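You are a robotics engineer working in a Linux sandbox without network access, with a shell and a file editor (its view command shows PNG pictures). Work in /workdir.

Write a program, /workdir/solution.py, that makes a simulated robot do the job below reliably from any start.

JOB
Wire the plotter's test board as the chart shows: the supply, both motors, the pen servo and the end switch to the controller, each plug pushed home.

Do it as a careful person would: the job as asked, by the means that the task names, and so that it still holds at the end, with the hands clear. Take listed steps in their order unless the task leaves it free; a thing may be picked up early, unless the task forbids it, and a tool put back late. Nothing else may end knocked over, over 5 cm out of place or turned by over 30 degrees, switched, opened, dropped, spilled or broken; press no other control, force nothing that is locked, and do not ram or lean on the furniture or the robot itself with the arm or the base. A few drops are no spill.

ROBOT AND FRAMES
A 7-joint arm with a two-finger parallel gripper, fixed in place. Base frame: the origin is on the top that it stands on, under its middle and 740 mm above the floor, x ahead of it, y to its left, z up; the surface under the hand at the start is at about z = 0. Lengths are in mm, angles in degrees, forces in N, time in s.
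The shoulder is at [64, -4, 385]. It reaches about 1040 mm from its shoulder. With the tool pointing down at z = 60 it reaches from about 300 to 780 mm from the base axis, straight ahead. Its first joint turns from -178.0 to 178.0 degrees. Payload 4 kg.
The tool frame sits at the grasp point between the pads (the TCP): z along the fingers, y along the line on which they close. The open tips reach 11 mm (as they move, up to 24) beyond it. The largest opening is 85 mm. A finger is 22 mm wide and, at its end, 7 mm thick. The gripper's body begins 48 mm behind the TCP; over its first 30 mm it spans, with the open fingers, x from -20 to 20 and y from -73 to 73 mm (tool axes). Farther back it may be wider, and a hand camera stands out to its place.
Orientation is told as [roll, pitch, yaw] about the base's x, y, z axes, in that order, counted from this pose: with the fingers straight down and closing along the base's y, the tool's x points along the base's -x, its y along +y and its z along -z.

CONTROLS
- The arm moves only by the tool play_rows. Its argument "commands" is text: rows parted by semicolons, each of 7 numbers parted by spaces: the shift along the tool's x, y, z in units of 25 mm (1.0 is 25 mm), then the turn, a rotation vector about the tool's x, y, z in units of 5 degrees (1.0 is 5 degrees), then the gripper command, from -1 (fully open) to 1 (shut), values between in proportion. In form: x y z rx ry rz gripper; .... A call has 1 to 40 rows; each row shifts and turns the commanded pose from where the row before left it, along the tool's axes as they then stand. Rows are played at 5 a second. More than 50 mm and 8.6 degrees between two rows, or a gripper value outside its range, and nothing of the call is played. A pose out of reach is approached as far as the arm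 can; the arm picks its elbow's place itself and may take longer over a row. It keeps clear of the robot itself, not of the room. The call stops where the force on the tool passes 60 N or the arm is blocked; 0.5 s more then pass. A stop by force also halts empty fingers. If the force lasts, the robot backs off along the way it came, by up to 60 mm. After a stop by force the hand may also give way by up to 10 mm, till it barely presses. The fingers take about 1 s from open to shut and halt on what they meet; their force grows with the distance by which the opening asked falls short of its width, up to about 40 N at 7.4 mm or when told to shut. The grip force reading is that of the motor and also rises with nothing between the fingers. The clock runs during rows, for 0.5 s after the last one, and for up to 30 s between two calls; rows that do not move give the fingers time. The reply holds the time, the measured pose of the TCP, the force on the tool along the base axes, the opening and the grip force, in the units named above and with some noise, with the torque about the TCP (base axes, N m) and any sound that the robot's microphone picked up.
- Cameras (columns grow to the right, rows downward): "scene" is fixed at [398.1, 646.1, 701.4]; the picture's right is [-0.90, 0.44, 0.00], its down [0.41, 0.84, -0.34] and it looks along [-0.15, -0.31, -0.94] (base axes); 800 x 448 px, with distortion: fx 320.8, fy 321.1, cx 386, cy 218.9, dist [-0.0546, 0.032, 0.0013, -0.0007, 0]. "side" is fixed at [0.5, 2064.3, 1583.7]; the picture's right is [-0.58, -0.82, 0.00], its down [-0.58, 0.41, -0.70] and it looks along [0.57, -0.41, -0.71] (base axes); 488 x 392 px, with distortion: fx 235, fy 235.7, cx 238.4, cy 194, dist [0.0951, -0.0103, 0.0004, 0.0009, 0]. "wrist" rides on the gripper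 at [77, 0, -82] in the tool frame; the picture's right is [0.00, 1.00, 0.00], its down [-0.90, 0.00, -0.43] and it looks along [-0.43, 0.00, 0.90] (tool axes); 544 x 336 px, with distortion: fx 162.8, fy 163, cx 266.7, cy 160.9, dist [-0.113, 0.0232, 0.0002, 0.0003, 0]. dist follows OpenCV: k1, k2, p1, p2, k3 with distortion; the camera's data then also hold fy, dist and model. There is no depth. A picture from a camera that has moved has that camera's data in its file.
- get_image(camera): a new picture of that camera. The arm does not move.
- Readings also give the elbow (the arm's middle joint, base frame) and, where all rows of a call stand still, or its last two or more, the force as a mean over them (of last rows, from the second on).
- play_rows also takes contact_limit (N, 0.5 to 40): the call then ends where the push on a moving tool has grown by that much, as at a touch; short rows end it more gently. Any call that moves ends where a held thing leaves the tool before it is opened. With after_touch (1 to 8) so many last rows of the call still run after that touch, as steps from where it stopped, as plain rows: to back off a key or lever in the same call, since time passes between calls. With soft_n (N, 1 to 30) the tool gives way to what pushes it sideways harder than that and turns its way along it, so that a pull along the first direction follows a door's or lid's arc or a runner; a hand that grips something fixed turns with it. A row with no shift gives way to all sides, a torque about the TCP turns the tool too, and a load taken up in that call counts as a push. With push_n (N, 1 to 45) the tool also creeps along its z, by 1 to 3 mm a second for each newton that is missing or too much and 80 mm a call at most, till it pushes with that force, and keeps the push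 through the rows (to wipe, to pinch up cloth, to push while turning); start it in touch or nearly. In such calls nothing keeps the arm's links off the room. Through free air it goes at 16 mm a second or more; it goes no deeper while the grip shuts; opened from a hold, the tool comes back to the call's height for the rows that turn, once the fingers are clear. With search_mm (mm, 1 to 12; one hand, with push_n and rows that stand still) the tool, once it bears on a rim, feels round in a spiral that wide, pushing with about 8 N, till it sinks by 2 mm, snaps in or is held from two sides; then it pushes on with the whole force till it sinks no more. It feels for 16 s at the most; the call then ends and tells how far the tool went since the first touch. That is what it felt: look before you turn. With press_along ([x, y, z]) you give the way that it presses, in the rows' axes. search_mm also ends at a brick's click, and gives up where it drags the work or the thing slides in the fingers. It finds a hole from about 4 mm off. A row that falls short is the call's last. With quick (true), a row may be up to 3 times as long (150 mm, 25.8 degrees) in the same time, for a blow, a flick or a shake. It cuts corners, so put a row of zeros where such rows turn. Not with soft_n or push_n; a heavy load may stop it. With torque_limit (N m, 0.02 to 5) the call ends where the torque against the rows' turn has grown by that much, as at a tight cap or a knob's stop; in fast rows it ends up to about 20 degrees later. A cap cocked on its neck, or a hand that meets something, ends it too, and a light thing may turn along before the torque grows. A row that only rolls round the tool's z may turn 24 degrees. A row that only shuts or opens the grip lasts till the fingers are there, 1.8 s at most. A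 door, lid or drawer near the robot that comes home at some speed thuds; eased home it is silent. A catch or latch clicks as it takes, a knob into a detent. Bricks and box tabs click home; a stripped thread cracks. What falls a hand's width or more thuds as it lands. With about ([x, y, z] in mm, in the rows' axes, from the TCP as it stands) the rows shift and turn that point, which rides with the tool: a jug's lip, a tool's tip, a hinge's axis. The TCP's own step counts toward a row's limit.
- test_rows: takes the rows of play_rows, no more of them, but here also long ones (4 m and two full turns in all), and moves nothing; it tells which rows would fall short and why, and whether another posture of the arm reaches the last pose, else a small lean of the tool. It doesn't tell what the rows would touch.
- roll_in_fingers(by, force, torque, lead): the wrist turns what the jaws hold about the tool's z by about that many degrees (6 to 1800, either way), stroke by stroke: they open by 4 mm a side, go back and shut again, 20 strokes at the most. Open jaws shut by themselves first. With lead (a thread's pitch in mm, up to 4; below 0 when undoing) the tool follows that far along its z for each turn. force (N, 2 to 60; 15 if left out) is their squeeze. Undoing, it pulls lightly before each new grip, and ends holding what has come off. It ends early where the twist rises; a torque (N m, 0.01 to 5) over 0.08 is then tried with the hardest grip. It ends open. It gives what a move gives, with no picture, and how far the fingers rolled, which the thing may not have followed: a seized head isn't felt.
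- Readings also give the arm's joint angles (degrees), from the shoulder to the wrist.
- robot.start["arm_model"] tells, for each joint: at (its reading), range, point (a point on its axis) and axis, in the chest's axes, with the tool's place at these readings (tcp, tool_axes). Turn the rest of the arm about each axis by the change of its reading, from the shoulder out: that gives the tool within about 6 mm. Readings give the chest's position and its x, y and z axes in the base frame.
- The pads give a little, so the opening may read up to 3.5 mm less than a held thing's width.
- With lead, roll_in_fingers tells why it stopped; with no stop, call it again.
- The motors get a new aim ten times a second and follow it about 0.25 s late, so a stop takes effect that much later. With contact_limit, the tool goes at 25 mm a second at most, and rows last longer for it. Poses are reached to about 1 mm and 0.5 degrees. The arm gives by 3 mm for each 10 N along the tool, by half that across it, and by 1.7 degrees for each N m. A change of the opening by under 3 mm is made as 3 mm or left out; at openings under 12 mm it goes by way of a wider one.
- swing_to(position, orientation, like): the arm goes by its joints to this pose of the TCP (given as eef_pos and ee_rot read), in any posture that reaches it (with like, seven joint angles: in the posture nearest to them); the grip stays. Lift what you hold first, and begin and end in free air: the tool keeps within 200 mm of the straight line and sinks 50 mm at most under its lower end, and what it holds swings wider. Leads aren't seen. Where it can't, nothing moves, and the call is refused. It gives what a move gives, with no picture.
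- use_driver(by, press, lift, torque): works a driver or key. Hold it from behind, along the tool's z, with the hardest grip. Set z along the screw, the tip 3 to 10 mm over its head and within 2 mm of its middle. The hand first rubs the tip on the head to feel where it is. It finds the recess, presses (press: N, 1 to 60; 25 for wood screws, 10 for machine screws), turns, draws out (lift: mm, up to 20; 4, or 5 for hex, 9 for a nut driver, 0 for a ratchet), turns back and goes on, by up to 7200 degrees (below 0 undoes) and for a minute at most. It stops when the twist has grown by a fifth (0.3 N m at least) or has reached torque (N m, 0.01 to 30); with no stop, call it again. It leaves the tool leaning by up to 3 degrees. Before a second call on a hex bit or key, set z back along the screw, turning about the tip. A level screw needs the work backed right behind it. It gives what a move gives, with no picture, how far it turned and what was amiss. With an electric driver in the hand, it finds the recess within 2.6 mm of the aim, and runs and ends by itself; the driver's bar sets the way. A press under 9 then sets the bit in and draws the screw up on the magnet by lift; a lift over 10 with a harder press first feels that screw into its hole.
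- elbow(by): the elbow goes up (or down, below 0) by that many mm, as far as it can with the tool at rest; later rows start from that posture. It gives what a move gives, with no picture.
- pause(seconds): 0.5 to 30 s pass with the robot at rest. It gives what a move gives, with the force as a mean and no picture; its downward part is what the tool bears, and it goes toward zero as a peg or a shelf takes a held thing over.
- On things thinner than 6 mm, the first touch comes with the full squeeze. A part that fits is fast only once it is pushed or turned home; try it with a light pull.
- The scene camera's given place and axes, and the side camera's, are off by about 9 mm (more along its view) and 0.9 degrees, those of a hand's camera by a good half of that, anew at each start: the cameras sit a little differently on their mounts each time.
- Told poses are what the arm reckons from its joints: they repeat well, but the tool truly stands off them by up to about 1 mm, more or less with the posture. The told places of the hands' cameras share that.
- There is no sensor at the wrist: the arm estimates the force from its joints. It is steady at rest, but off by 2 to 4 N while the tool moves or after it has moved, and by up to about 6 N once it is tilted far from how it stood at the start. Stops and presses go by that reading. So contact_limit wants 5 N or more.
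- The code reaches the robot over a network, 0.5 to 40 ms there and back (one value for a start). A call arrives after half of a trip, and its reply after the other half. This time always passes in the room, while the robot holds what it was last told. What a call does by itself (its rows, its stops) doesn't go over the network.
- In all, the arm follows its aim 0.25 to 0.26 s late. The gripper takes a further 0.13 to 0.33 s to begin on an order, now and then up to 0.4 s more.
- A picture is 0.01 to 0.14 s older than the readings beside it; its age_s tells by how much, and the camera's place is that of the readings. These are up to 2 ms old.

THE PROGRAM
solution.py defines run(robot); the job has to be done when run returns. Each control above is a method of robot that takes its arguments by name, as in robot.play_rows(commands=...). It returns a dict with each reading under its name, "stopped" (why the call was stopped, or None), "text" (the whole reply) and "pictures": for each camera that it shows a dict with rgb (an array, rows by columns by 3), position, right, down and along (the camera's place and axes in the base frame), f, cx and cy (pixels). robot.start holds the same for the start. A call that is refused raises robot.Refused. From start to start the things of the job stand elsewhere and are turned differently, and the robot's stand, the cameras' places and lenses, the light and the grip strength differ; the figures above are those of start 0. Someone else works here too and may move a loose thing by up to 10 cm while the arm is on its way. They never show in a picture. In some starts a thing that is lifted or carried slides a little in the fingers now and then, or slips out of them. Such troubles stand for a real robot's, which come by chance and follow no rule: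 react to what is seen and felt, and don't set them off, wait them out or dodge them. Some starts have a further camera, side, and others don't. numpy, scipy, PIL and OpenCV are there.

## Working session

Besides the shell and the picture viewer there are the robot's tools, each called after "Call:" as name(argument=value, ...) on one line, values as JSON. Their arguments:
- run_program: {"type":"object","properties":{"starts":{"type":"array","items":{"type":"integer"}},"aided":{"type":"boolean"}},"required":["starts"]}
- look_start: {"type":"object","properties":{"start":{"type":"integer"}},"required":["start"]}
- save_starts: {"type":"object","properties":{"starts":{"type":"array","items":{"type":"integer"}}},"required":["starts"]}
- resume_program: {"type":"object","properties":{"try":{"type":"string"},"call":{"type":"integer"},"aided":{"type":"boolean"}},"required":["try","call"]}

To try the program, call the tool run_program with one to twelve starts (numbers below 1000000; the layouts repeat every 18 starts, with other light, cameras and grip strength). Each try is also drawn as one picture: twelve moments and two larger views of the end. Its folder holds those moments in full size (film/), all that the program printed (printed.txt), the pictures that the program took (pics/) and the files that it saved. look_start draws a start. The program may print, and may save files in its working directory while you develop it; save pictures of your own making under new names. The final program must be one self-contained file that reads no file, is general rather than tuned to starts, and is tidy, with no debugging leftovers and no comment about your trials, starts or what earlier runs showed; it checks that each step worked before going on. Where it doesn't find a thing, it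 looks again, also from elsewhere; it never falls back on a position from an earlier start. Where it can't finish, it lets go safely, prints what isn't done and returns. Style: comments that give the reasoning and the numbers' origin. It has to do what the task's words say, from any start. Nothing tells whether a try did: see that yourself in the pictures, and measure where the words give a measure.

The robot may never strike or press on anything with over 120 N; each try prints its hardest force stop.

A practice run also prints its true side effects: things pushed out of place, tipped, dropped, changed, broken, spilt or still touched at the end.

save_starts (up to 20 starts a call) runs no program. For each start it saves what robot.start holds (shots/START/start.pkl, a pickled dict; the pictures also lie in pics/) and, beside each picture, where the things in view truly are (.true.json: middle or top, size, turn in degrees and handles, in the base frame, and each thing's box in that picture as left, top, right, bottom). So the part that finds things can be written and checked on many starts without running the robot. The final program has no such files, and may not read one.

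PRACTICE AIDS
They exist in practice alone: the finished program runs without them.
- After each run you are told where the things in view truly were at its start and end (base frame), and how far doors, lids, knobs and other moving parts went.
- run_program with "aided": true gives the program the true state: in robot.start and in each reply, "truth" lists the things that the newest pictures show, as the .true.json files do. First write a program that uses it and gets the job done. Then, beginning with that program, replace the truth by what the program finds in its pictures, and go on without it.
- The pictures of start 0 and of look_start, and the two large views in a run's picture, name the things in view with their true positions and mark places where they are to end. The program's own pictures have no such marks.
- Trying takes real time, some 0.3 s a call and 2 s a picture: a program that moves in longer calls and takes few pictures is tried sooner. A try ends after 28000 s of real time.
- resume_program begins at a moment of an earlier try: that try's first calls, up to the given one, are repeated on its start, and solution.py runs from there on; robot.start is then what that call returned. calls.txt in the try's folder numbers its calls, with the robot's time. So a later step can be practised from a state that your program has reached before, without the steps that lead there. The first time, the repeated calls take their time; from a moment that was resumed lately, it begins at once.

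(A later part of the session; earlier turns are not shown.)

```bash
cd /workdir && cat src/a_core.py src/d_hands.py
```

```text
import itertools
from collections import namedtuple

import cv2
import numpy as np
from scipy.ndimage import find_objects, label, maximum_filter
from scipy.optimize import least_squares
from scipy.spatial.transform import Rotation

X, Y, UP = np.eye(3)

# Board frame: origin on the bench under the controller's middle socket, x into the sockets,
# y along the board toward the supply, z up. Sizes were triangulated with the hand camera.
SOCKET_Z = 42.3
Socket = namedtuple("Socket", "y width height is_round")   # of the dark opening
SOCKETS = {
    "supply": Socket(270.0, 7.5, 7.5, True),
    "motor A": Socket(165.0, 14.0, 7.5, False),
    "controller POWER": Socket(80.0, 7.5, 7.5, True),
    "controller A": Socket(40.0, 14.0, 7.5, False),
    "controller B": Socket(0.0, 14.0, 7.5, False),
    "controller PEN": Socket(-40.0, 12.0, 8.0, False),
    "controller STOP": Socket(-80.0, 9.5, 9.0, False),
    "motor B": Socket(-155.0, 14.0, 7.5, False),
    "pen servo": Socket(-225.0, 12.0, 8.0, False),
    "end switch": Socket(-295.0, 9.5, 9.0, False),
}
# What the chart shows, in the order of wiring. A lead's second plug comes to rest some 210 mm
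# beside its first; in this order that is on free bench and within reach.
WIRING = {
    "green": ("end switch", "controller STOP"),
    "orange": ("pen servo", "controller PEN"),
    "blue": ("motor B", "controller B"),
    "red": ("controller A", "motor A"),
    "black": ("supply", "controller POWER"),
}
LID_CENTRE = np.array([35.0, 0.0, 61.0])   # the controller's red lid
LID_SIZE = (200.0, 62.0)

CAMERA_PLACE = np.array([77.2, 0.0, -82.0])   # the hand camera in the tool frame, as told
CAMERA_TILT = 25.5
SHOULDER = np.array([60.0, 0.0, 385.0])       # from the arm's model, like the next two
WRIST_TO_TCP = 309.5
REACH = (258.0, 726.0)   # shoulder to wrist: 243 at the elbow's limit, 735 stretched, less a margin


# ---------------------------------------------------------------- geometry, camera and arm

def turn(axis, degrees):
    return Rotation.from_euler(axis, degrees, degrees=True).as_matrix()


def tool_axes(attitude):
    """The tool's axes for (yaw, pitch, roll); at zero the fingers point down and the camera is at -x."""
    return turn("ZYX", attitude) @ np.diag([-1.0, 1.0, -1.0])


def heading(yaw):
    return np.array([np.cos(np.radians(yaw)), np.sin(np.radians(yaw)), 0.0])


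def bearing(v):
    return float(np.degrees(np.arctan2(v[1], v[0])))


def wrap(degrees):
    return (degrees + 180.0) % 360.0 - 180.0


def norm(v):
    return float(np.linalg.norm(v))


def at_height(p, z):
    return np.array([p[0], p[1], z], float)


def plane_grid(origin, a_axis, a_values, b_axis, b_values):
    """Points of a plane: rows follow the a axis, columns the b axis."""
    return origin + a_values[:, None, None] * a_axis + b_values[None, :, None] * b_axis


class Frame:
    """An upright frame on the bench: an origin and a yaw."""

    def __init__(self, origin=(0, 0, 0), yaw=0.0):
        self.origin, self.yaw = np.array(origin, float), float(yaw)
        self.axes = turn("z", yaw)

    def to_base(self, p):
        return np.asarray(p, float) @ self.axes.T + self.origin

    def from_base(self, p):
        return (np.asarray(p, float) - self.origin) @ self.axes


class Picture:
    """A picture with its camera in some frame. `mount` corrects the told place (mm) and axes (mrad)."""

    def __init__(self, data, mount=np.zeros(6), frame=Frame()):
        self.rgb = np.asarray(data["rgb"])
        self.f = np.array([data["f"], data.get("fy", data["f"])], float)
        self.c = np.array([data["cx"], data["cy"]], float)
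        self.dist = np.zeros(5)
        if data.get("dist") is not None:
            self.dist[:len(data["dist"])] = data["dist"]
        u, _, v = np.linalg.svd(np.array([data["right"], data["down"], data["along"]], float).T)
        self.told_axes, self.told_place = frame.axes.T @ u @ v, frame.from_base(data["position"])
        self.set_mount(mount)

    def set_mount(self, mount):
        self.place = self.told_place + self.told_axes @ mount[:3]
        self.axes = self.told_axes @ Rotation.from_rotvec(mount[3:] / 1000).as_matrix()

    def tool(self):
        """The TCP and the tool's axes when the hand camera took this picture."""
        axes = self.told_axes @ turn("z", -90) @ turn("y", CAMERA_TILT)
        return self.told_place - axes @ CAMERA_PLACE, axes

    def project(self, points):
        """The pixels of points; far outside the picture for what the lens can't see."""
        q = (np.asarray(points, float) - self.place) @ self.axes
        depth = np.maximum(q[..., 2], 1e-3)
        x, y = q[..., 0] / depth, q[..., 1] / depth
        r2 = np.minimum(x * x + y * y, 25.0)
        k1, k2, p1, p2, k3 = self.dist
        k = 1 + r2 * (k1 + r2 * (k2 + r2 * k3))
        uv = np.stack([x * k + 2 * p1 * x * y + p2 * (r2 + 2 * x * x),
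                       y * k + 2 * p2 * x * y + p1 * (r2 + 2 * y * y)], -1) * self.f + self.c
        return np.where(((q[..., 2] > 5) & (r2 < 5.0))[..., None], uv, -1e4)

    def sees(self, points, border=2):
        uv = self.project(points)
        return ((uv >= border) & (uv <= np.array(self.rgb.shape[1::-1]) - 1 - border)).all(-1)

    def sample(self, points, image=None, how=cv2.INTER_LINEAR):
        """What the picture, or an image made from it, shows at a 2-D array of points."""
        uv = self.project(points).astype(np.float32)
        return cv2.remap(self.rgb if image is None else image, uv[..., 0], uv[..., 1], how)


class Blocked(Exception):
    """A move that was meant to be free was cut short: by an obstacle, or because the plug fell from the hand."""


class Arm:
    """Absolute moves on top of the relative rows, in a frame of one's choice.

    Yaws aren't wrapped: a move turns through their difference, which keeps the last joint in its range."""

    def __init__(self, robot):
        self.robot = robot
        self.state = robot.start
        self.opening = self.width
        self.mount = np.zeros(6)
        self.heard = set()
        self.enter(Frame())

    def enter(self, frame):
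        self.frame, self.shoulder = frame, frame.from_base(SHOULDER)
        self.aim_attitude = np.zeros(3)
        self.resync()

    @property
    def p(self):
        return self.frame.from_base(self.state["eef_pos"])

    @property
    def attitude(self):
        roll, pitch, yaw = self.state["ee_rot"]
        return np.array([self.aim_attitude[0] + wrap(yaw - self.frame.yaw - self.aim_attitude[0]), pitch, roll])

    @property
    def force(self):
        return np.array(self.state.get("mean force", self.state["force"]), float) @ self.frame.axes

    @property
    def width(self):
        return float(self.state["gripper_width"])

    @property
    def holding(self):
        return self.opening == 0 and self.width > 9   # a plug is 13 mm at its thinnest, a cable 4

    def resync(self):
        """Count later moves from the measured pose: right after a stop, and at rest in free air."""
        self.aim, self.aim_attitude = self.p, self.attitude

    def note(self, reply):
        self.state = reply
        self.heard |= {sound for sound in ("snap", "pop") if sound in str(reply.get("heard"))}
        return reply

    def wrist(self, p, attitude):
        """The wrist as seen from the shoulder."""
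        return p - WRIST_TO_TCP * tool_axes(attitude)[:, 2] - self.shoulder

    def margin(self, p, attitude):
        """How many mm the wrist stays inside the shell that the arm can reach."""
        d = np.linalg.norm(self.wrist(p, attitude), axis=-1)
        return np.minimum(d - REACH[0], REACH[1] - d)

    def into_reach(self, p, attitude, margin=8.0):
        """The nearest place at the same height that leaves that margin."""
        w = self.wrist(np.array(p, float), attitude)
        low, high = (np.sqrt(max(d * d - w[2] ** 2, 1.0)) for d in (REACH[0] + margin, REACH[1] - margin))
        return p + at_height(w * (np.clip(norm(w[:2]), low, high) / norm(w[:2]) - 1), 0)

    def reaching(self, p, attitude):
        """That pose, with the fingers leaning away from the shoulder or toward it as far as the reach asks."""
        away = np.radians(bearing(p - self.shoulder) - attitude[0])
        leaning = [attitude + np.array([0, -np.cos(away), np.sin(away)]) * by for by in sorted(range(-24, 25, 3), key=abs)]
        best = max((tilted for tilted in leaning if abs(tilted[1:]).max() <= max(30, *np.abs(attitude[1:]))),
                   key=lambda tilted: min(self.margin(p, tilted), 5))
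        return self.into_reach(p, best, 4), best

    def last_joint(self, p, attitude):
        """About where the last joint stands, if it is mid-range with the tool at yaw 0."""
        return wrap(180 - bearing(self.wrist(p, attitude))) + attitude[0]

    def play(self, rows, **options):
        grip = float(np.clip(1 - self.opening / 42.5, -1, 1))
        text = "; ".join(" ".join(f"{v:.5f}" for v in (*row, grip)) for row in rows)
        reply = self.note(self.robot.play_rows(commands=text, **options))
        if reply["stopped"] and not options:
            self.resync()
            raise Blocked(reply["stopped"])
        return not reply["stopped"] and "out of reach" not in reply["text"]

    def move(self, p=None, attitude=None, opening=None, step=35.0, rest=2, **options):
        """Go in rows of at most `step` mm, straight as far as the reach allows, then rest for some rows.

        True unless the move was stopped."""
        p = self.aim if p is None else np.array(p, float)
        attitude = self.aim_attitude if attitude is None else np.array(attitude, float)
        self.opening = self.opening if opening is None else opening
        margin = min(0.0, self.margin(self.aim, self.aim_attitude), self.margin(p, attitude)) - 1.0
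        n = int(max(1, np.ceil(norm(p - self.aim) / step), np.ceil(abs(attitude - self.aim_attitude).sum() / 8)))
        here, axes, rows = self.aim, tool_axes(self.aim_attitude), []
        for share in np.arange(1, n + 1) / n:
            between = self.aim_attitude + (attitude - self.aim_attitude) * share
            there = self.into_reach(self.aim + (p - self.aim) * share, between, margin)
            swing = Rotation.from_matrix(axes.T @ tool_axes(between)).as_rotvec()
            parts = int(norm(there - here) // 48) + 1   # a row may be 50 mm long
            for _ in range(parts):
                rows.append([*((there - here) @ axes / parts / 25), *(np.degrees(swing) / parts / 5)])
                axes = axes @ Rotation.from_rotvec(swing / parts).as_matrix()
            here = there
        rows += [[0.0] * 6] * rest
        self.aim, self.aim_attitude = p, (self.aim_attitude + attitude) / 2
        if all(self.play(rows[i:i + 40], **options) for i in range(0, len(rows), 40)):
            self.aim_attitude = attitude
            return True
        self.resync()
        return False

    def pause(self, seconds):
        self.note(self.robot.pause(seconds=seconds))

    def rise_to(self, z, opening=None):
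        if self.aim[2] < z - 1:
            self.move(self.into_reach(at_height(self.aim, z), self.aim_attitude, -6), opening=opening, rest=0)

    def settle_at(self, p, attitude):
        """A move in free air, repeated while the servo's error is over 0.3 mm or 0.4 degrees."""
        for _ in range(3):
            self.move(p, attitude)
            self.resync()
            if norm(self.p - p) < 0.3 and abs(self.attitude - attitude).max() < 0.4:
                break

    def swing(self, p, yaw):
        """In the base frame, to a pose with the tool down, the elbow up and the last joint mid-range."""
        azimuth = bearing(p - SHOULDER)
        like = [azimuth, 35.0, 0.0, 85.0, 0.0, 60.0, wrap(180 + yaw - azimuth)]
        try:
            self.note(self.robot.swing_to(position=[float(v) for v in p],
                                          orientation=[0.0, 0.0, wrap(yaw)], like=like))
            self.pause(0.5)
        except self.robot.Refused:
            by = like[6] - self.state["joint angles"][6] + azimuth - bearing(self.p - SHOULDER)
            self.move(p, [yaw + 360 * round((self.attitude[0] + by - yaw) / 360), 0, 0])
        self.aim_attitude = np.array([yaw, 0.0, 0.0])
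        self.resync()

    def look(self):
        return Picture(self.robot.get_image(camera="wrist")["pictures"]["wrist"], self.mount, self.frame)

    def look_from(self, p, attitude, opening=None):
        """A picture from a pose in free air, or from as near to it as the arm gets."""
        self.move(self.into_reach(p, attitude), attitude, opening, rest=3)
        self.resync()
        return self.look()


# ---------------------------------------------------------------- handling one plug

CARRY_Z = 105.0   # TCP height at which a held plug clears the wired ones (49 mm) and their cables
HANG_Z = 420.0    # and at which the other plug of a hanging lead clears them

# How the tool stands to a lying plug: its yaw less the plug's, its pitch and its roll.
Grip = namedtuple("Grip", "twist pitch roll")
# A plug in the hand: the grip, and the plug's middle from the TCP in the tool frame.
Hold = namedtuple("Hold", "colour grip offset")

# Boxes (low corner, high corner) round the board's base, its parts and the motors' tops.
BOARD_BOXES = [((-5, -335, -50), (92, 320, 14)), ((0, -315, 0), (92, 310, 62)), ((14, -185, 0), (92, 195, 88))]
CAMERA_BOX = box((40, 100), (-45, 45), (-115, -65))   # the hand camera's housing, oversize


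def lies_flat(arm):
    """Whether the held plug is gripped across its width, as it is unless it lay on its side."""
    return abs(arm.width - BODY[1]) < 1.2


def grip_pose(plug, grip, opening=26.0):
    """TCP and attitude for a grip on a lying plug, with the fingers' lowest corner 1 mm over the bench."""
    attitude = np.array([plug.yaw + grip.twist, grip.pitch, grip.roll], float)
    along = tool_axes(attitude)[:, 2]
    pitch, roll = np.radians([grip.pitch, grip.roll])
    # 2 mm behind the middle, the fingers end 4 mm short of the sockets' face once the plug is home.
    # Fingers that lean toward the face need more room, as it rises 19 mm over their tips.
    back = 2.0 + (19.0 * np.tan(pitch) if pitch > 0 and abs(grip.twist) < 90 else 0.0)
    through = at_height(plug.centre - min(back, 7.0) * heading(plug.yaw), 9.0)
    tips_z = 1.0 + 11.0 * abs(np.sin(pitch)) + (opening / 2 + 7.0) * abs(np.sin(roll))
    return through + along * ((tips_z - 9.0) / along[2] - TIP), attitude


def is_free(arm, p, attitude, opening, wired):
    """Whether the arm can take a pose without the hand meeting the board or a wired plug."""
    if arm.margin(p, attitude) < 0 or abs(arm.last_joint(p, attitude)) > 166:
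        return False
    if p[0] < -130:
        return True
    points = np.concatenate([*hand_parts(opening), CAMERA_BOX]) @ tool_axes(attitude).T + p
    boxes = BOARD_BOXES + [((-42, SOCKETS[name].y - 14, 0), (0, SOCKETS[name].y + 14, 50)) for name in wired]
    return not any(((points > low) & (points < high)).all(1).any() for low, high in boxes)


def tilts_at(arm, name):
    """The (pitch, roll) pairs at which the hand reaches a socket, most upright first.

    The plug is gripped at that pitch, so it stays level; a roll turns it, which only a round one may."""
    rolls = range(-24, 25, 3) if SOCKETS[name].is_round else [0]
    tilts = []
    for pitch, roll in itertools.product(range(-28, 17, 4), rolls):
        attitude = [0, pitch, roll]
        home = np.array([-15.0, SOCKETS[name].y, SOCKET_Z]) - 19 * tool_axes(attitude)[:, 2]
        # From the start of the approach to the end of the push, which aims 12 mm too deep.
        if min(arm.margin(home + shift * X, attitude) for shift in (-22, 12)) >= 0:
            tilts.append((pitch, roll))
    return sorted(tilts, key=lambda tilt: abs(tilt[0]) + 1.5 * abs(tilt[1]))


# Grips for only moving a plug, plainest first. Pitched below -28 the camera would meet the
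# bench; rolled by over 20, the upper finger would miss the plug.
MOVING_GRIPS = sorted(
    (Grip(*grip) for grip in itertools.product((0, -20, 20, -180, -200, -160), range(-28, 43, 7), range(-20, 21, 5))),
    key=lambda g: abs(g.pitch) + 2.5 * abs(g.roll) + 0.6 * abs((g.twist + 90) % 180 - 90) + 8 * (g.twist < -90))


def choose_grip(arm, plug, name, wired, shift=0.0):
    """The plainest grip that reaches a plug, coming from `shift` mm along it, and whether it can go
    straight on into the socket `name`. (None, False) if there is none."""
    pitches = dict.fromkeys(pitch for pitch, _ in tilts_at(arm, name)) if name else ()
    # Jaws that close 20 degrees askew turn the plug square to them.
    wiring = [Grip(twist, pitch, 0) for twist in (0, -20, 20) for pitch in pitches]
    for i, grip in enumerate(wiring + MOVING_GRIPS):
        p, attitude = grip_pose(plug, grip)
        if all(is_free(arm, p + by * heading(plug.yaw), attitude, 30.0, wired) for by in {0.0, shift}):
            return grip, i < len(wiring)
    return None, False


def hover_over(arm, plug, grip):
    """Look at a plug from over its grip; returns the view and the plug as seen there, if it is there."""
    p, attitude = grip_pose(plug, grip)
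    axes = tool_axes(attitude)
    over = p - 62 * axes[:, 2] - 20 * axes[:, 0]
    over[2] = max(over[2], 92.0)
    arm.rise_to(over[2])
    view = View(arm.look_from(over, attitude, 56.0), 56.0)
    plugs = find_plugs(view, plug.colour, plug.centre[:2] - 35, plug.centre[:2] + 35)
    return view, min(plugs, key=lambda seen: norm(seen.centre - plug.centre) - 50 * seen.merit, default=None)


def ways_in(view, plug):
    """Ways for the fingers to come at a plug, as (opening, shift along it), the clearest first.

    Where a cable lies across or beside the plug, they land before or behind it and sweep it off."""
    window, distance = silhouette(view.picture, plug)
    things = (sum(view.share.values()) > 0.55).astype(np.float32)   # shadows stay under that
    things[window] *= distance > 2
    things[view.hidden > 0] = 0.05

    def covered(opening, shift):
        across = np.arange(8.0, opening / 2 + 9)
        cells = plane_grid((shift - 2) * X - 3 * UP, X, np.arange(-13.0, 14), Y, np.r_[-across, across])
        return float(view.picture.sample(plug.point(cells), things).sum())   # mm2

    # A head start for the plain ways. From behind, the tail's taper guides the fingers; from the front
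    # they tend to push the plug away along with what lies beside it.
    ways = {(28.0, 0.0): 0, (23.0, 0.0): 5, (23.0, -16.0): 20, (23.0, -30.0): 26, (23.0, -45.0): 34,
            (23.0, 16.0): 45, (23.0, 30.0): 70}
    return sorted((way for way in ways if plug.point([way[1], 0, 0])[0] < -25 or way[1] == 0),
                  key=lambda way: ways[way] + covered(*way))


def touch_down(arm, p, attitude):
    """Come down to a pose along the fingers, gently over the last 14 mm; how far short of it a touch ended that."""
    along = tool_axes(attitude)[:, 2]
    arm.move(p - 14 * along, attitude, step=20)
    arm.resync()
    arm.move(p + 2.5 * along, attitude, step=3, rest=0, contact_limit=6)
    arm.move(arm.aim - 2.5 * along)
    arm.resync()
    return float(arm.p[2] - p[2])


def pick(arm, plug, grip, way):
    """Grip a lying plug and lift it; returns the hold, or None if the fingers found nothing."""
    opening, shift = way
    # Rolled jaws come in narrow, which lets the upper finger reach lower.
    opening = (23.0 if abs(grip.roll) > 10 else opening) + 0.4 * abs((grip.twist + 90) % 180 - 90)
    p, attitude = grip_pose(plug, grip, opening)
    along = tool_axes(attitude)[:, 2]
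    landing = p + shift * heading(plug.yaw)
    arm.move(landing - 45 * along, attitude, opening, rest=1)
    short = touch_down(arm, landing, attitude)
    # On a 4 mm cable the fingers still reach the plug's upper half; on anything taller they don't.
    if short < 7.5:
        arm.move(p + (short if short > 2.5 and not shift else 0.0) * UP, attitude, step=6, rest=1)
        arm.move(opening=0.0, rest=5)
    hold = None
    if arm.holding:
        # The jaws centre the plug, and the bench has set its height.
        offset = (at_height(plug.centre, BODY[2] / 2) - arm.p) @ tool_axes(arm.attitude)
        hold = Hold(plug.colour, grip._replace(twist=-180 * (grip.twist < -90)), offset * [1, 0, 1])
    else:
        arm.move(opening=opening, rest=3)
    arm.move(arm.aim - 25 * along, step=12, rest=0)
    arm.rise_to(CARRY_Z)
    return hold if arm.holding else None


def let_go(arm, opening=27.0):
    """Open just clear of a plug and leave along the fingers."""
    arm.move(opening=opening, rest=4)
    arm.move(arm.aim - 35 * tool_axes(arm.aim_attitude)[:, 2], step=12, rest=0)


def holding_pose(hold, centre, yaw):
    attitude = np.array([yaw + hold.grip.twist, hold.grip.pitch, hold.grip.roll], float)
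    return centre - tool_axes(attitude) @ hold.offset, attitude


def put_down(arm, hold, spot):
    """Lay a held plug on the bench; False if it was lost on the way."""
    p, attitude = holding_pose(hold, spot.centre, spot.yaw)
    arm.move(arm.into_reach(at_height(p, CARRY_Z), attitude, 0), attitude, step=25, rest=3)
    kept = arm.holding
    if kept:
        touch_down(arm, p, attitude)
    let_go(arm, 27.0 + 0.2 * abs(hold.grip.roll))
    return kept


def hang(arm, over):
    """Lift a lead by the held plug until it hangs free. Rising over its other end draws it out from under others."""
    attitude = arm.aim_attitude
    for z in (250.0, HANG_Z):
        if not arm.move(*arm.reaching(at_height(over, z), attitude), step=15, rest=0, contact_limit=15):
            raise Blocked("the lead is caught")


def hanging_side(arm, hold):
    """Which plug of its U a hanging lead is held by: its lower end hooks to that side of the picture."""
    p = np.array([-150.0, np.clip(arm.aim[1], -300, 0), HANG_Z])
    yaw = 90.0 if arm.aim_attitude[0] > 0 else -90.0   # so that only the bench is behind it
    arm.move(*arm.reaching(p, [yaw, 0, 0]), step=15, rest=15)
    view = View(arm.look(), arm.width)
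    tcp, axes = view.picture.tool()
    root = view.picture.project(tcp + axes @ (hold.offset + 26 * X))[::-1]
    columns = [np.nonzero(front)[1].mean() for front in spread((view.share[hold.colour] > 0.4) & (view.hand == 0), root)]
    return 1 if len(columns) < 2 or columns[-1] < columns[-14:][0] else -1


def lay_out(arm, grip, side, landing, end, turned):
    """Land a hanging lead's other plug on `landing`, then bring the held one over `end`, pointing at the board.

    The cable is moulded as a U, and laid down in any other shape it rolls the plugs over. So the hand starts
    `turned` by up to 180 degrees and comes round as it sinks. The other plug hangs 65 mm behind it and
    meets the bench at a height of 360 mm."""
    start = at_height(landing + 65 * heading(side * turned), HANG_Z)
    last = arm.last_joint(start, [side * turned, 0, 0])
    yaw = side * turned - last + np.clip(last, -160, 160)
    for out, along, z, share in ((65, 0, HANG_Z, 1), (75, 0, 355, 1), (110, 0, 320, 0.94),
                                 (110, 0.4, 250, 0.6), (60, 0.85, 170, 0.22), (0, 1, CARRY_Z, 0)):
        p = at_height(landing + out * heading(yaw) + along * (end - landing), z)
        arm.move(*arm.reaching(p, [share * yaw, grip.pitch, grip.roll]), step=15, rest=10 if z == HANG_Z else 0)


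def push(arm, p, attitude):
    """From a pose with the nose at the face, push in steps until the plug snaps in or bears 17 N.

    Plugs snap at 12 to 15 N and slide in a weak grip from 28 N on; the arm gives 1 mm for 1.3 N.
    Returns how far past that pose the arm was sent."""
    arm.pause(0.5)
    rest_force = arm.force
    for depth in np.arange(10.0, 29.0, 3.0):
        arm.move(p + depth * X, attitude, step=2.0)
        if "snap" in arm.heard or (rest_force - arm.force)[0] > 17 or not arm.holding:
            break
    return depth


def rock(arm, p, attitude, depth, name):
    """Rock a plug about the socket's mouth while pushing it, nose up first.

    A stiff cable can hold a lying plug's tail up by 15 degrees, and over 3 degrees askew it jams half way in."""
    mouth = np.array([0.0, SOCKETS[name].y, SOCKET_Z])
    for angle in (-3, -6, -9, -12, -15, 0, 3, 6, 9, 0):
        there, turned = mouth + turn("y", angle) @ (p - mouth) + depth * X, attitude + [0, angle, 0]
        if arm.margin(there, turned) > -6:
            arm.move(there, turned, step=2.0)
        if "snap" in arm.heard or not arm.holding:
            break


def push_home(arm, at_face, attitude, name):
    """Push a held plug into the socket before it; True if it snapped in, and then the arm is unloaded.

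    The socket takes a nose within about 1 mm. Its height isn't seen from behind, so several are tried."""
    arm.heard.discard("snap")
    deepest = -np.inf
    for lift in (0.0, -1.6, 1.6, -3.2, 3.2):
        p = at_face + lift * UP
        arm.settle_at(p - 4 * X, attitude)
        depth = push(arm, p, attitude)
        if "snap" not in arm.heard and arm.p[0] > deepest + 0.8:
            deepest = arm.p[0]
            rock(arm, p, attitude, depth, name)
        if "snap" in arm.heard:
            arm.move(arm.aim - (arm.aim - arm.p)[0] * X, step=4.0)
            return True
        arm.move(p - 4 * X, attitude, step=4.0, rest=0)
        if not arm.holding:
            break
    return False


def insert(arm, hold, name):
    """Carry a held plug to its socket and push it home; True if it snapped in. If not, it is drawn back."""
    roll = next(roll for pitch, roll in tilts_at(arm, name) if pitch == hold.grip.pitch)
    attitude = np.array([0.0, hold.grip.pitch, roll])
    ahead = BODY[0] / 2 + NOSE[hold.colour]
    before = np.array([-14 - ahead, SOCKETS[name].y, SOCKET_Z]) - tool_axes(attitude) @ hold.offset
    arm.move(arm.into_reach(at_height(before - 8 * X, CARRY_Z), attitude, 0), attitude, step=25, rest=0)
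    if not arm.holding:
        return False
    arm.move(before, attitude, step=15, rest=3)
    arm.resync()

    # Plug and opening are in one picture, so the camera's own errors drop out of their offset.
    view = View(arm.look(), arm.width)
    tcp, axes = view.picture.tool()
    expected = Plug(hold.colour, tcp + axes @ hold.offset, arm.attitude[0], arm.attitude[1] - hold.grip.pitch)
    plug = fit_raised(view, expected)
    shift = plug.centre - expected.centre
    opening = find_opening(view.picture, Frame(), name, 4.0, rim=2.5)
    # A plug that has slid back by over 4 mm would put the fingers on the face before it is home.
    if plug.score < 0.4 or not -4.5 < shift[0] < 7:
        return False
    aside = (SOCKETS[name].y if opening is None else opening[1]) - plug.centre[1]
    if push_home(arm, np.array([before[0] + 14 - shift[0], arm.p[1] + aside, before[2]]), attitude, name):
        return True
    arm.move(before, attitude, step=4.0)
    return False


def grip_at_socket(arm, plug, name):
    """Grip a plug that is in a socket; returns the hold, or None."""
    pitch, roll = tilts_at(arm, name)[0]
    attitude = np.array([0.0, pitch, roll])
    along = tool_axes(attitude)[:, 2]
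    p = plug.centre - 3 * X - 18 * along
    arm.rise_to(CARRY_Z)
    arm.move(arm.into_reach(at_height(p - 45 * along, CARRY_Z), attitude, 0), attitude, 27.0)
    arm.resync()
    if arm.move(p, attitude, step=4, contact_limit=8):
        arm.move(opening=0.0, rest=5)
    if arm.holding:
        return Hold(plug.colour, Grip(0, pitch, 0), (plug.centre - p) @ tool_axes(attitude))
    let_go(arm)
    return None


def protrusion(plug):
    """How far a plug in a socket is from home, where its body meets the face."""
    return -BODY[0] / 2 - plug.centre[0]


def push_again(arm, plug, name):
    """Push home a plug that sticks out of its socket; True if it snapped in."""
    arm.heard.discard("snap")
    if grip_at_socket(arm, plug, name):
        push(arm, arm.aim + (protrusion(plug) - NOSE[plug.colour]) * X, arm.aim_attitude)
        arm.move(arm.aim - (arm.aim - arm.p)[0] * X, step=4.0)
        let_go(arm)
    arm.rise_to(CARRY_Z)
    return "snap" in arm.heard
```

```bash
cd /workdir && cat src/b_board.py src/e_plan.py
```

```text
# ---------------------------------------------------------------- finding the board

def find_lid(picture):
    """The controller's red lid as (centre, bearing of its long side, misfit), or None."""
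    step = 3.0
    xs, ys = np.arange(-300, 1000, step), np.arange(-1000, 1000, step)
    grid = plane_grid(LID_CENTRE[2] * UP, X, xs, Y, ys)
    r, g, b = cv2.GaussianBlur(picture.sample(grid).astype(np.float32), (0, 0), 0.7).transpose(2, 0, 1)
    # Red, unlike wood or orange, has about as little green as blue.
    red = ((r > 1.55 * g) & (r > 50) & (g - b < 0.3 * (r - g))).astype(np.uint8)
    red = cv2.morphologyEx(red, cv2.MORPH_CLOSE, np.ones((3, 3), np.uint8))
    best = None
    for contour in cv2.findContours(red, cv2.RETR_EXTERNAL, cv2.CHAIN_APPROX_NONE)[0]:
        if cv2.contourArea(contour) * step ** 2 < 0.35 * LID_SIZE[0] * LID_SIZE[1]:
            continue
        filled = cv2.drawContours(np.zeros_like(red), [contour], 0, 1, -1)
        cells = np.argwhere(cv2.morphologyEx(filled, cv2.MORPH_OPEN, np.ones((5, 5), np.uint8)))
        if len(cells) < 20:
            continue
        centre, size, angle = cv2.minAreaRect((cells * step + [xs[0], ys[0]]).astype(np.float32))
        misfit = abs(max(size) / LID_SIZE[0] - 1) + abs(min(size) / LID_SIZE[1] - 1)
        if norm(centre - SHOULDER[:2]) < 900 and misfit < 0.7 and (best is None or misfit < best[2]):
            best = (np.append(centre, 0.0), angle + (90 if size[1] > size[0] else 0), misfit)
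    return best


def board_from_lid(lid, toward):
    """The board frame whose y axis (to the supply) points most nearly along `toward`."""
    centre, angle, _ = lid
    yaw = angle - 90 if heading(angle) @ toward > 0 else angle + 90
    return Frame(centre - LID_CENTRE[0] * heading(yaw), wrap(yaw))


def socket_place(board, name):
    return board.to_base([0.0, SOCKETS[name].y, SOCKET_Z])


def peak(score):
    """Row and column of a score's maximum to a fraction of a cell; None if it lies on the rim."""
    i, j = np.unravel_index(score.argmax(), score.shape)
    if not (0 < i < score.shape[0] - 1 and 0 < j < score.shape[1] - 1):
        return None
    offsets = [(a - c) / (2 * min(a - 2 * score[i, j] + c, -1e-9))
               for a, c in ((score[i - 1, j], score[i + 1, j]), (score[i, j - 1], score[i, j + 1]))]
    return i + offsets[0], j + offsets[1]


def match_on_face(picture, board, centre, pattern, step, radius):
    """Where a pattern (rows up, columns along y) lies on the sockets' face near `centre`, and how well."""
    pad = int(radius / step)
    zs, ys = ((np.arange(n + 2 * pad) - (n + 2 * pad - 1) / 2) * step for n in pattern.shape)
    grey = picture.rgb.astype(np.float32).mean(2)
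    face = picture.sample(plane_grid(centre, UP, zs, board.axes[:, 1], ys), grey, cv2.INTER_CUBIC)
    score = cv2.matchTemplate(face, pattern.astype(np.float32), cv2.TM_CCOEFF_NORMED)
    at = peak(score)
    if at is None:
        return centre, 0.0
    return centre + ((at[0] - pad) * UP + (at[1] - pad) * board.axes[:, 1]) * step, float(score.max())


def opening_mask(name, z, y):
    _, width, height, is_round = SOCKETS[name]
    return np.hypot(y, z) < width / 2 if is_round else (abs(y) < width / 2) & (abs(z) < height / 2)


def find_opening(picture, board, name, radius, rim=4.0):
    """A socket's dark opening on its pale plate, as a point of the face; None if it isn't seen."""
    centre = socket_place(board, name)
    if not picture.sees(centre, 12):
        return None
    step = 0.25
    z, y = np.meshgrid(*(np.arange(-s / 2 - rim, s / 2 + rim + 0.01, step) for s in SOCKETS[name][2:0:-1]),
                       indexing="ij")
    pattern = cv2.GaussianBlur(1 - opening_mask(name, z, y).astype(np.float32), (0, 0), 0.8 / step)
    point, score = match_on_face(picture, board, centre, pattern, step, radius)
    return point if score > 0.8 else None


def find_controller_face(picture, board):
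    """The controller's row of five plates over five labels, as (shift of the face, score)."""
    z, y = np.meshgrid(np.arange(-28.0, 16.5), np.arange(-102.0, 102.5), indexing="ij")
    pattern = np.zeros(z.shape, np.float32)
    for name, (at, *_) in SOCKETS.items():
        if name.startswith("controller"):
            pattern[(abs(y - at) < 11.5) & (abs(z) < 11) & ~opening_mask(name, z, y - at)] = 1
            pattern[(abs(y - at) < 17) & (z > -27) & (z < -14)] = 0.7
    centre = board.to_base([0.0, 0.0, SOCKET_Z + z.mean()])
    point, score = match_on_face(picture, board, centre, cv2.GaussianBlur(pattern, (0, 0), 1.2), 1.0, 28)
    return point - centre, score


def fit_board(pictures, board, mount):
    """Board frame and hand-camera mount that best explain the openings in all pictures.

    Returns them with the number of openings that fit and their rms error in pixels."""
    x = np.r_[board.origin, board.yaw, mount]
    for radius in (5.0, 2.5):
        seen = []
        for picture in pictures:
            picture.set_mount(x[4:])
            shift, score = find_controller_face(picture, board) if radius > 3 else (0.0, 0.0)
            near = Frame(board.origin + (shift if score > 0.5 else 0.0), board.yaw)
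            found = {name: find_opening(picture, near, name, radius) for name in SOCKETS}
            names = [name for name in SOCKETS if found[name] is not None]
            if names:
                seen.append((picture, names, picture.project([found[name] for name in names])))
        if not seen:
            return board, mount, 0, np.inf

        def errors(x):
            frame, out = Frame(x[:3], x[3]), []
            for picture, names, uv in seen:
                picture.set_mount(x[4:])
                out.append((picture.project([socket_place(frame, name) for name in names]) - uv).ravel())
            # Weak priors, weighed against 0.25 px: the mount is off by some 5 mm and 10 mrad, the bench by 1 mm.
            return np.r_[np.concatenate(out), x[4:7] * 0.05, x[7:] * 0.025, x[2] * 0.25]

        x = least_squares(errors, x, loss="soft_l1", f_scale=0.4).x
        board = Frame(x[:3], x[3])
    miss = np.hypot(*errors(x)[:-7].reshape(-1, 2).T)
    good = miss[miss < 1.0]
    return board, x[4:], len(good), float(np.sqrt(np.mean(good ** 2))) if len(good) else np.inf


def locate_board(arm):
    """Find the board and calibrate the hand camera on its sockets; None if it isn't found."""
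    high = 370.0   # the chart is 265 mm tall, and a swing may sink by 50 mm
    lids = [find_lid(Picture(data)) for name, data in arm.robot.start["pictures"].items() if name != "side"]
    lids = sorted((lid for lid in lids if lid), key=lambda lid: lid[2])
    arm.rise_to(high, opening=85.0)
    for azimuth in (None, 0.0, -50.0, 50.0, -100.0, 100.0):
        if azimuth is not None:
            arm.swing(at_height(SHOULDER + 450 * heading(azimuth), high), azimuth - 120)
            lids = [lid for lid in [find_lid(arm.look())] if lid]
        if not lids:
            continue
        # The lid doesn't tell front from back; the side with the sockets shows on looking.
        outward = lids[0][0] - SHOULDER
        for toward in (outward, -outward):
            board = board_from_lid(lids[0], toward)
            yaw = board.yaw
            arm.swing(arm.into_reach(board.to_base([-130, 0, high]), [yaw, 0, 0]), yaw)
            picture = arm.look_from(board.to_base([-130, 0, 290]), [yaw, 0, 0])
            lid = find_lid(picture)
            if lid is not None:
                board = board_from_lid(lid, board.axes[:, 1])
                yaw += wrap(board.yaw - yaw)
            if lid is not None and find_controller_face(picture, board)[1] > 0.45:
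                # Turns about two axes make all six of the mount's errors show.
                pictures = [arm.look_from(board.to_base(p), [yaw + by, pitch, 0]) for p, by, pitch in (
                    ([-95, 0, 130], 0, -20), ([-60, -60, 95], 40, 0), ([-55, 0, 85], 0, 0),
                    ([-60, 60, 95], -40, 0), ([-75, 60, 85], 0, -25))]
                for some in (pictures[:1], pictures):
                    board, mount, count, rms = fit_board(some, board, np.zeros(6))
                if count >= 14 and rms < 0.5:
                    arm.mount = mount
                    return board
            arm.rise_to(high)
    return None


# ---------------------------------------------------------------- choosing what to do

CABLE = 340.0     # a lead's length between its strain reliefs
U_WIDTH = 62.0    # how far apart its plugs lie when left to themselves
CLEAR = 140.0     # a lead that is crossed only this far from a plug or farther comes out by it without upset


def arch_distance(colour, x, y):
    """How far places lie outside the arch that a lead makes once it is wired (below 0 inside)."""
    low, high = sorted(SOCKETS[name].y for name in WIRING[colour])
    radius = (high - low) / 2
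    centre_x = -35.0 - (CABLE - np.pi * radius) / 2   # two straight legs from the plugs' tails, then a half circle
    return np.hypot(np.minimum(x - centre_x, 0), y - low - radius) - radius


def first_side(colour):
    """+1 if a lead's first socket takes the left plug of its U, -1 if the right one."""
    first, second = (SOCKETS[name].y for name in WIRING[colour])
    return 1 if first > second else -1


def seated_plug(name):
    colour = next(colour for colour in WIRING if name in WIRING[colour])
    return Plug(colour, [-BODY[0] / 2, SOCKETS[name].y, SOCKET_Z], 0)


def grown(mask, by):
    return cv2.dilate(mask.astype(np.uint8), np.ones((2 * by + 1,) * 2, np.uint8)) > 0


class Scene:
    """The loose plugs, and a map in 1 mm cells of where each lead covers the bench."""

    XS, YS = np.arange(EDGE + 10, -18), np.arange(END, 480)
    GRID = plane_grid(3 * UP, X, XS, Y, YS)

    def __init__(self, arm, wanted):
        """`wanted` tells how many loose plugs there are of each colour."""
        arm.rise_to(CARRY_Z)
        self.plugs = {colour: [] for colour in WIRING}
        self.shares = {colour: np.zeros(self.GRID.shape[:2], np.float32) for colour in WIRING}
        views = [View(arm.look_from([-110, y, 200], [0, 0, 0], 85.0), 85.0)
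                 for y in sorted((-440, -150, 170), reverse=bool(arm.aim[1] > -135))]
        views.sort(key=lambda view: view.picture.place[1])
        ys = np.array([view.picture.place[1] for view in views])
        borders = [END, *(ys[1:] + ys[:-1]) / 2, self.YS[-1]]
        for view, low, high in zip(views, borders, borders[1:]):
            self.take_in(view, wanted, low, high)
        self.search(arm, wanted)

        # The shaded edges of coloured leads pass for black; specks are no lead at all.
        self.cover = {colour: self.shares[colour] > 0.3 for colour in HUES}
        self.cover["black"] = (self.shares["black"] > 0.55) & ~grown(sum(self.cover.values()), 2)
        for cover in self.cover.values():
            patches = label(grown(cover, 1))[0]
            cover &= np.bincount(patches.ravel(), cover.ravel())[patches] > 80

    def take_in(self, view, wanted, low, high):
        """Add what a view shows between two values of y."""
        shown = view.shows(self.GRID) & (self.YS >= low) & (self.YS < high)
        for colour in WIRING:
            self.shares[colour][shown] = view.picture.sample(self.GRID, view.share[colour].astype(np.float32))[shown]
            if wanted[colour]:
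                found = self.plugs[colour] + find_plugs(view, colour, (EDGE, max(low - 40, END)), (-5, high + 40))
                best = []
                for plug in sorted(found, key=lambda plug: -plug.merit):
                    if len(best) < wanted[colour] and all(norm(plug.centre - other.centre) > 12 for other in best):
                        best.append(plug)
                self.plugs[colour] = best

    def search(self, arm, wanted):
        """Look again, from lower down, for plugs that weren't seen clearly: along the bench's edge, then the board."""
        ys = np.linspace(-480, 300, 5)[::1 if arm.aim[1] < 0 else -1]
        for x, y in [(-150, y) for y in ys] + [(-50, y) for y in ys[::-1] if y > -400]:
            lacking = {colour: wanted[colour] * (sum(plug.merit > 0.7 for plug in plugs) < wanted[colour])
                       for colour, plugs in self.plugs.items()}
            if any(lacking.values()):
                view = View(arm.look_from([x, y, 150], [0, 0, 0], 85.0), 85.0)
                y = view.picture.place[1]
                self.take_in(view, lacking, y - 130, y + 130)

    def cell(self, x, y):
        return tuple(np.clip(np.searchsorted(values, v), 0, len(values) - 1) for values, v in ((self.XS, x), (self.YS, y)))

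    def others(self, colour):
        return np.any([cover for other, cover in self.cover.items() if other != colour], axis=0)

    def clutter(self, colour, x, y, length, width):
        """How many mm2 other leads cover in a rectangle of that size round each place."""
        return cv2.boxFilter(self.others(colour).astype(np.float32), -1, (width, length), normalize=False,
                             borderType=cv2.BORDER_CONSTANT)[self.cell(x, y)]

    def touch(self, colour, other):
        return bool((grown(self.cover[colour], 4) & self.cover[other]).any())

    def mate(self, plug):
        return next((other for other in self.plugs[plug.colour] if other is not plug), None)

    def side(self, plug):
        return side_of(plug, self.mate(plug)) if self.mate(plug) else 0

    def freedom(self, plug):
        """How far a plug's cable runs before it meets another lead; its whole length if none lies on the lead."""
        colour, own = plug.colour, self.shares[plug.colour]
        pieces = label((own > 0.3) & (own >= np.max(list(self.shares.values()), axis=0)), np.ones((3, 3)))[0]
        ends = [pieces[self.cell(*end.centre[:2])] for end in self.plugs[colour]]
        # It shows in one piece, or in two that both run over the bench's edge.
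        whole = len(ends) == 2 and all(ends) and (ends[0] == ends[1] or np.isin(ends, pieces[0]).all())
        near = grown(self.others(colour), 4)
        if whole or not (near & self.cover[colour]).any():
            return CABLE
        fronts = spread(grown(self.cover[colour], 1), self.cell(*plug.centre[:2]))
        return sum(1 for _ in itertools.takewhile(lambda front: not (front & near).any(), fronts))


class Job:
    """Looks, chooses one move of one lead, makes it, and looks again."""

    def __init__(self, arm):
        self.arm = arm
        self.wired = set()
        self.misses = dict.fromkeys(WIRING, 0)     # failed moves since the last good one
        self.failures = dict.fromkeys(WIRING, 0)   # failed moves in all
        self.layings = dict.fromkeys(WIRING, 0)    # how often a lead was laid out anew

    def open_sockets(self, colour):
        return [name for name in WIRING[colour] if name not in self.wired]

    def queue(self):
        """The leads still to do: a half-wired one first, and those that keep failing last or not at all."""
        return sorted((colour for colour in WIRING if self.open_sockets(colour) and self.failures[colour] < 12),
                      key=lambda colour: (self.failures[colour] // 6, len(self.open_sockets(colour))))

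    def freest(self, scene, colours):
        """The plug of these leads that is best to lift one by; after a miss, its mate gets a turn."""
        # Hanging leaves a slight bend behind the held plug, so the one that is wired first is spared.
        plug = max((plug for colour in colours for plug in scene.plugs[colour]),
                   key=lambda plug: scene.freedom(plug) - 10 * (scene.side(plug) == first_side(plug.colour)))
        return self.misses[plug.colour] % 2 and scene.mate(plug) or plug

    def choose(self, scene):
        """The next move as (lead, method, arguments), or None."""
        leads = [colour for colour in self.queue() if scene.plugs[colour] or len(self.open_sockets(colour)) == 1]
        if not leads:
            return None
        colour, loose = leads[0], [colour for colour in leads if len(self.open_sockets(colour)) == 2]
        if colour not in loose:
            if scene.plugs[colour] and self.misses[colour] < 3:
                return colour, self.wire, (scene.plugs[colour][0], self.open_sockets(colour)[0])
            return colour, self.start_over, (colour,)

        # A plug that is left inside a wired arch gets its lead linked with that one.
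        movable = [other for other in loose[1:] if self.layings[other] < 4]
        in_the_way = [other for other in movable
                      if any(arch_distance(colour, *plug.centre[:2]) < 26 for plug in scene.plugs[other])]
        plug = self.freest(scene, in_the_way or [colour])
        if scene.freedom(plug) < CLEAR:
            plug = self.freest(scene, [other for other in [colour] + movable
                                       if other == plug.colour or scene.touch(plug.colour, other)])
        if plug.colour == colour and not in_the_way and self.misses[colour] < 2:
            for first in scene.plugs[colour]:
                if scene.side(first) == first_side(colour) and scene.freedom(first) >= min(CLEAR, scene.freedom(plug)):
                    return colour, self.wire if self.can_drag(scene, first) else self.wire_hanging, (first, WIRING[colour][0])
        return plug.colour, self.move_aside, (plug,)

    def can_drag(self, scene, plug):
        """Whether a lead's first plug can be carried low, drawing the other after it over free bench."""
        colour, side, mate = plug.colour, first_side(plug.colour), scene.mate(plug)
        y = SOCKETS[WIRING[colour][0]].y
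        # From nearer than 110 mm the stiff cable would push the other plug up to the board.
        if not 110 < side * (y - mate.centre[1]) < 430 or max(abs(plug.yaw), abs(mate.yaw)) > 100:
            return False
        way = (scene.YS > min(y, plug.centre[1]) - 20) & (scene.YS < max(y, plug.centre[1]) + 20)
        return not any(scene.touch(colour, other) or (self.open_sockets(other) and scene.cover[other][:, way].any())
                       for other in WIRING if other != colour)

    def spot_for(self, scene, hold, x, y, cost):
        """Of some places, the cheapest where the hand can put the held plug down; as a plug, or None."""
        for i in np.argsort(cost, axis=None)[:600]:
            for yaw in (0, 30, -30, 60, -60):
                spot = Plug(hold.colour, [x.flat[i], y.flat[i], BODY[2] / 2], yaw)
                if is_free(self.arm, *grip_pose(spot, hold.grip), 30.0, self.wired):
                    return spot
        return None

    def shortfall(self, x, y):
        """By how many mm places lack the reach for an upright grip, with 20 to spare."""
        return np.maximum(20 - self.arm.margin(np.stack([x, y, np.full_like(x, 25)], -1), [0, 0, 0]), 0)

    def take(self, plug, name):
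        """Pick a plug up, with a grip for the socket `name` if there is one. Returns (hold, fit to wire)."""
        arm = self.arm
        for _ in range(3):
            grip, _ = choose_grip(arm, plug, name, self.wired)
            view, seen = hover_over(arm, plug, grip) if grip else (None, None)
            if seen is None:
                return None, False
            plug, before = seen, plug
            if norm(plug.centre - before.centre) < 8 and abs(wrap(plug.yaw - before.yaw)) < 15:
                break
        ways = ways_in(view, plug)
        first = self.misses[plug.colour] % 3   # after a miss, another way gets its turn
        for way in ways[first:] + ways[:first]:
            grip, direct = choose_grip(arm, plug, name, self.wired, way[1])
            if grip:
                return pick(arm, plug, grip, way), direct
        return None, False

    def set_down(self, scene, hold, wish, mate):
        """Put the held plug on free bench near `wish`, clear of the other plug of its lead at `mate`."""
        x, y = np.meshgrid(np.arange(-210.0, -83, 7), np.arange(END + 50, 351, 7))
        apart = np.hypot(x - mate[0], y - mate[1])
        cost = (np.hypot(x - wish[0], y - wish[1]) + 2 * scene.clutter(hold.colour, x - 4, y, 56, 56)
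                + 10 * self.shortfall(x, y) + 10 * np.maximum(55 - apart, 0) + 10 * np.maximum(apart - 260, 0))
        spot = self.spot_for(scene, hold, x, y, cost) or Plug(hold.colour, [*wish[:2], BODY[2] / 2], 0)
        return put_down(self.arm, hold, spot)

    def lay_aside(self, scene, hold, side):
        """Lay a hanging lead out on free bench near its sockets, outside the arches of the leads that come before it."""
        arm, colour = self.arm, hold.colour
        self.layings[colour] += 1
        side = side if side and lies_flat(arm) else hanging_side(arm, hold)
        x, y = np.meshgrid(np.arange(-190.0, -89, 5), np.arange(END + 70, 250, 5))   # of the middle between the plugs
        wish = SOCKETS[WIRING[colour][0]].y - 160 * first_side(colour)
        cost = (0.3 * abs(y - wish) + 0.3 * abs(x + 100)
                + scene.clutter(colour, x - 80, y, 230, 130) + 2 * scene.clutter(colour, x, y, 80, 140)
                + 10 * np.maximum(self.shortfall(x, y - U_WIDTH / 2), self.shortfall(x, y + U_WIDTH / 2)))
        for earlier in itertools.takewhile(lambda other: other != colour, self.queue()):
            cost += 40 * np.maximum(75 - arch_distance(earlier, x, y), 0)   # the landing is good to 20 mm
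        spot = self.spot_for(scene, hold, x, y + side * U_WIDTH / 2, cost) or Plug(colour, [-150, wish, BODY[2] / 2], 0)
        lay_out(arm, hold.grip, side, spot.centre - side * U_WIDTH * Y, spot.centre, 180)
        return put_down(arm, hold, spot)

    def plug_in(self, scene, hold, name, mate, direct=True):
        """Wire the held plug or, failing that, put it down before its socket."""
        arm = self.arm
        if direct and (lies_flat(arm) or SOCKETS[name].is_round) and insert(arm, hold, name):
            self.wired.add(name)
            let_go(arm)
            return True
        if not arm.holding:
            return False
        arm.rise_to(CARRY_Z)
        return self.set_down(scene, hold, (-110.0, SOCKETS[name].y), mate) and not direct

    # The moves; each returns True if it went as meant.

    def wire(self, scene, plug, name):
        """Carry a plug low to its socket."""
        mate = scene.mate(plug) or seated_plug(next(other for other in WIRING[plug.colour] if other != name))
        hold, direct = self.take(plug, name)
        return bool(hold) and self.plug_in(scene, hold, name, mate.centre, direct)

    def wire_hanging(self, scene, plug, name):
        """Lift a lead over the others, land its second plug on free bench and wire the first."""
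        arm, side, at = self.arm, first_side(plug.colour), SOCKETS[name].y
        hold, direct = self.take(plug, name)
        if hold is None or hold.grip.twist:
            return bool(hold) and self.set_down(scene, hold, plug.centre, scene.mate(plug).centre)
        hang(arm, scene.mate(plug).point(-45 * X))
        if not (direct and lies_flat(arm)):
            return self.lay_aside(scene, hold, side)
        x, y = np.meshgrid(np.arange(-170.0, -89, 5), at - side * np.arange(130.0, 221, 5))
        cost = abs(abs(y - at) - 190) + abs(x + 115) + scene.clutter(plug.colour, x, y, 80, 80) + 5 * self.shortfall(x, y)
        landing = np.array([x.flat[cost.argmin()], y.flat[cost.argmin()], 0])
        lay_out(arm, hold.grip, side, landing, np.array([-50, at, 0]), 125)
        return self.plug_in(scene, hold, name, landing)

    def move_aside(self, scene, plug):
        """Lift a lead out from among the others and lay it out anew."""
        mate = scene.mate(plug)
        hold, _ = self.take(plug, None)
        if hold is None or hold.grip.twist:   # gripped back to front, it is only turned for a better grip
            return bool(hold) and self.set_down(scene, hold, plug.centre, (mate or plug).centre)
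        hang(self.arm, (mate or plug).point(-45 * X))
        return self.lay_aside(scene, hold, scene.side(plug))

    def start_over(self, scene, colour):
        """Draw a lead's first plug out again, when the second can't be wired, and lay the lead out anew."""
        self.audit(WIRING[colour])
        if len(self.open_sockets(colour)) != 1:
            return True
        arm, name = self.arm, next(name for name in WIRING[colour] if name in self.wired)
        hold = grip_at_socket(arm, seated_plug(name), name)
        if hold is None:
            return False
        arm.move(arm.aim - 30 * X, step=3)   # it comes out at 6 to 9 N
        if not arm.holding:
            let_go(arm)
            return False
        self.wired.remove(name)
        arm.heard.discard("pop")
        arm.rise_to(CARRY_Z)
        hang(arm, scene.plugs[colour][0].point(-45 * X) if scene.plugs[colour] else arm.aim - 70 * X)
        return self.lay_aside(scene, hold, 0)

    def audit(self, names):
        """Check by eye which of these sockets hold their plugs, and push home any that sticks out."""
        arm, view = self.arm, None
        arm.heard.discard("pop")
        arm.rise_to(CARRY_Z)
        for name in sorted(names, key=lambda name: SOCKETS[name].y, reverse=bool(arm.aim[1] > 0)):
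            plug = view and fit_raised(view, seated_plug(name))
            # A view from aside may have a finger in it, so only one from over the socket can tell against a plug.
            if not plug or abs(SOCKETS[name].y - arm.p[1]) > 100 or plug.score < 0.7 or abs(protrusion(plug)) > 2:
                view = View(arm.look_from(*arm.reaching(np.array([-20, SOCKETS[name].y, 140.0]), [0, 0, 0]), 85.0), 85.0)
                plug = fit_raised(view, seated_plug(name))
            if plug.score < 0.35:   # seated plugs score over 0.7, empty sockets under 0.1
                self.wired.discard(name)
            elif protrusion(plug) < 3 or push_again(arm, plug, name):
                self.wired.add(name)

    def free_hand(self):
        """After a blocked move: lower a plug that is still held to the bench, and let go."""
        arm = self.arm
        arm.rise_to(CARRY_Z + 30)
        if arm.holding:
            attitude = [arm.aim_attitude[0], 0, 0]
            arm.move(arm.into_reach(np.array([-150, arm.aim[1], 70]), attitude), attitude, step=20)
            arm.move(at_height(arm.aim, 24), step=4, contact_limit=6)
        let_go(arm)

    def work(self):
        for _ in range(60):   # an undisturbed job takes 12 to 16 moves
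            if "pop" in self.arm.heard or len(self.wired) == len(SOCKETS):
                self.audit(self.wired)
            if len(self.wired) == len(SOCKETS):
                return
            scene = Scene(self.arm, {colour: len(self.open_sockets(colour)) for colour in WIRING})
            move = self.choose(scene)
            if move is None:
                return
            colour, method, arguments = move
            try:
                went_well = method(scene, *arguments)
            except Blocked:
                went_well = False
                self.free_hand()
            self.misses[colour] = 0 if went_well else self.misses[colour] + 1
            self.failures[colour] += not went_well


def run(robot):
    arm, job = Arm(robot), None
    try:
        board = locate_board(arm)
        if board is None:
            print("Not done: the test board wasn't found, so nothing is wired.")
            return
        arm.enter(board)
        job = Job(arm)
        job.work()
        arm.rise_to(CARRY_Z)
        arm.look_from([-150, 0, 220], [0, 0, 0], 85.0)
    except (Blocked, robot.Refused) as trouble:
        print(f"The arm couldn't go on: {trouble}")
        arm.resync()
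        arm.move(opening=27.0 if arm.holding else arm.width, rest=4)
    left = [name for name in SOCKETS if job is None or name not in job.wired]
    print("Not done: no plug is home in " + ", ".join(left) + "." if left else "All ten plugs are home.")
```

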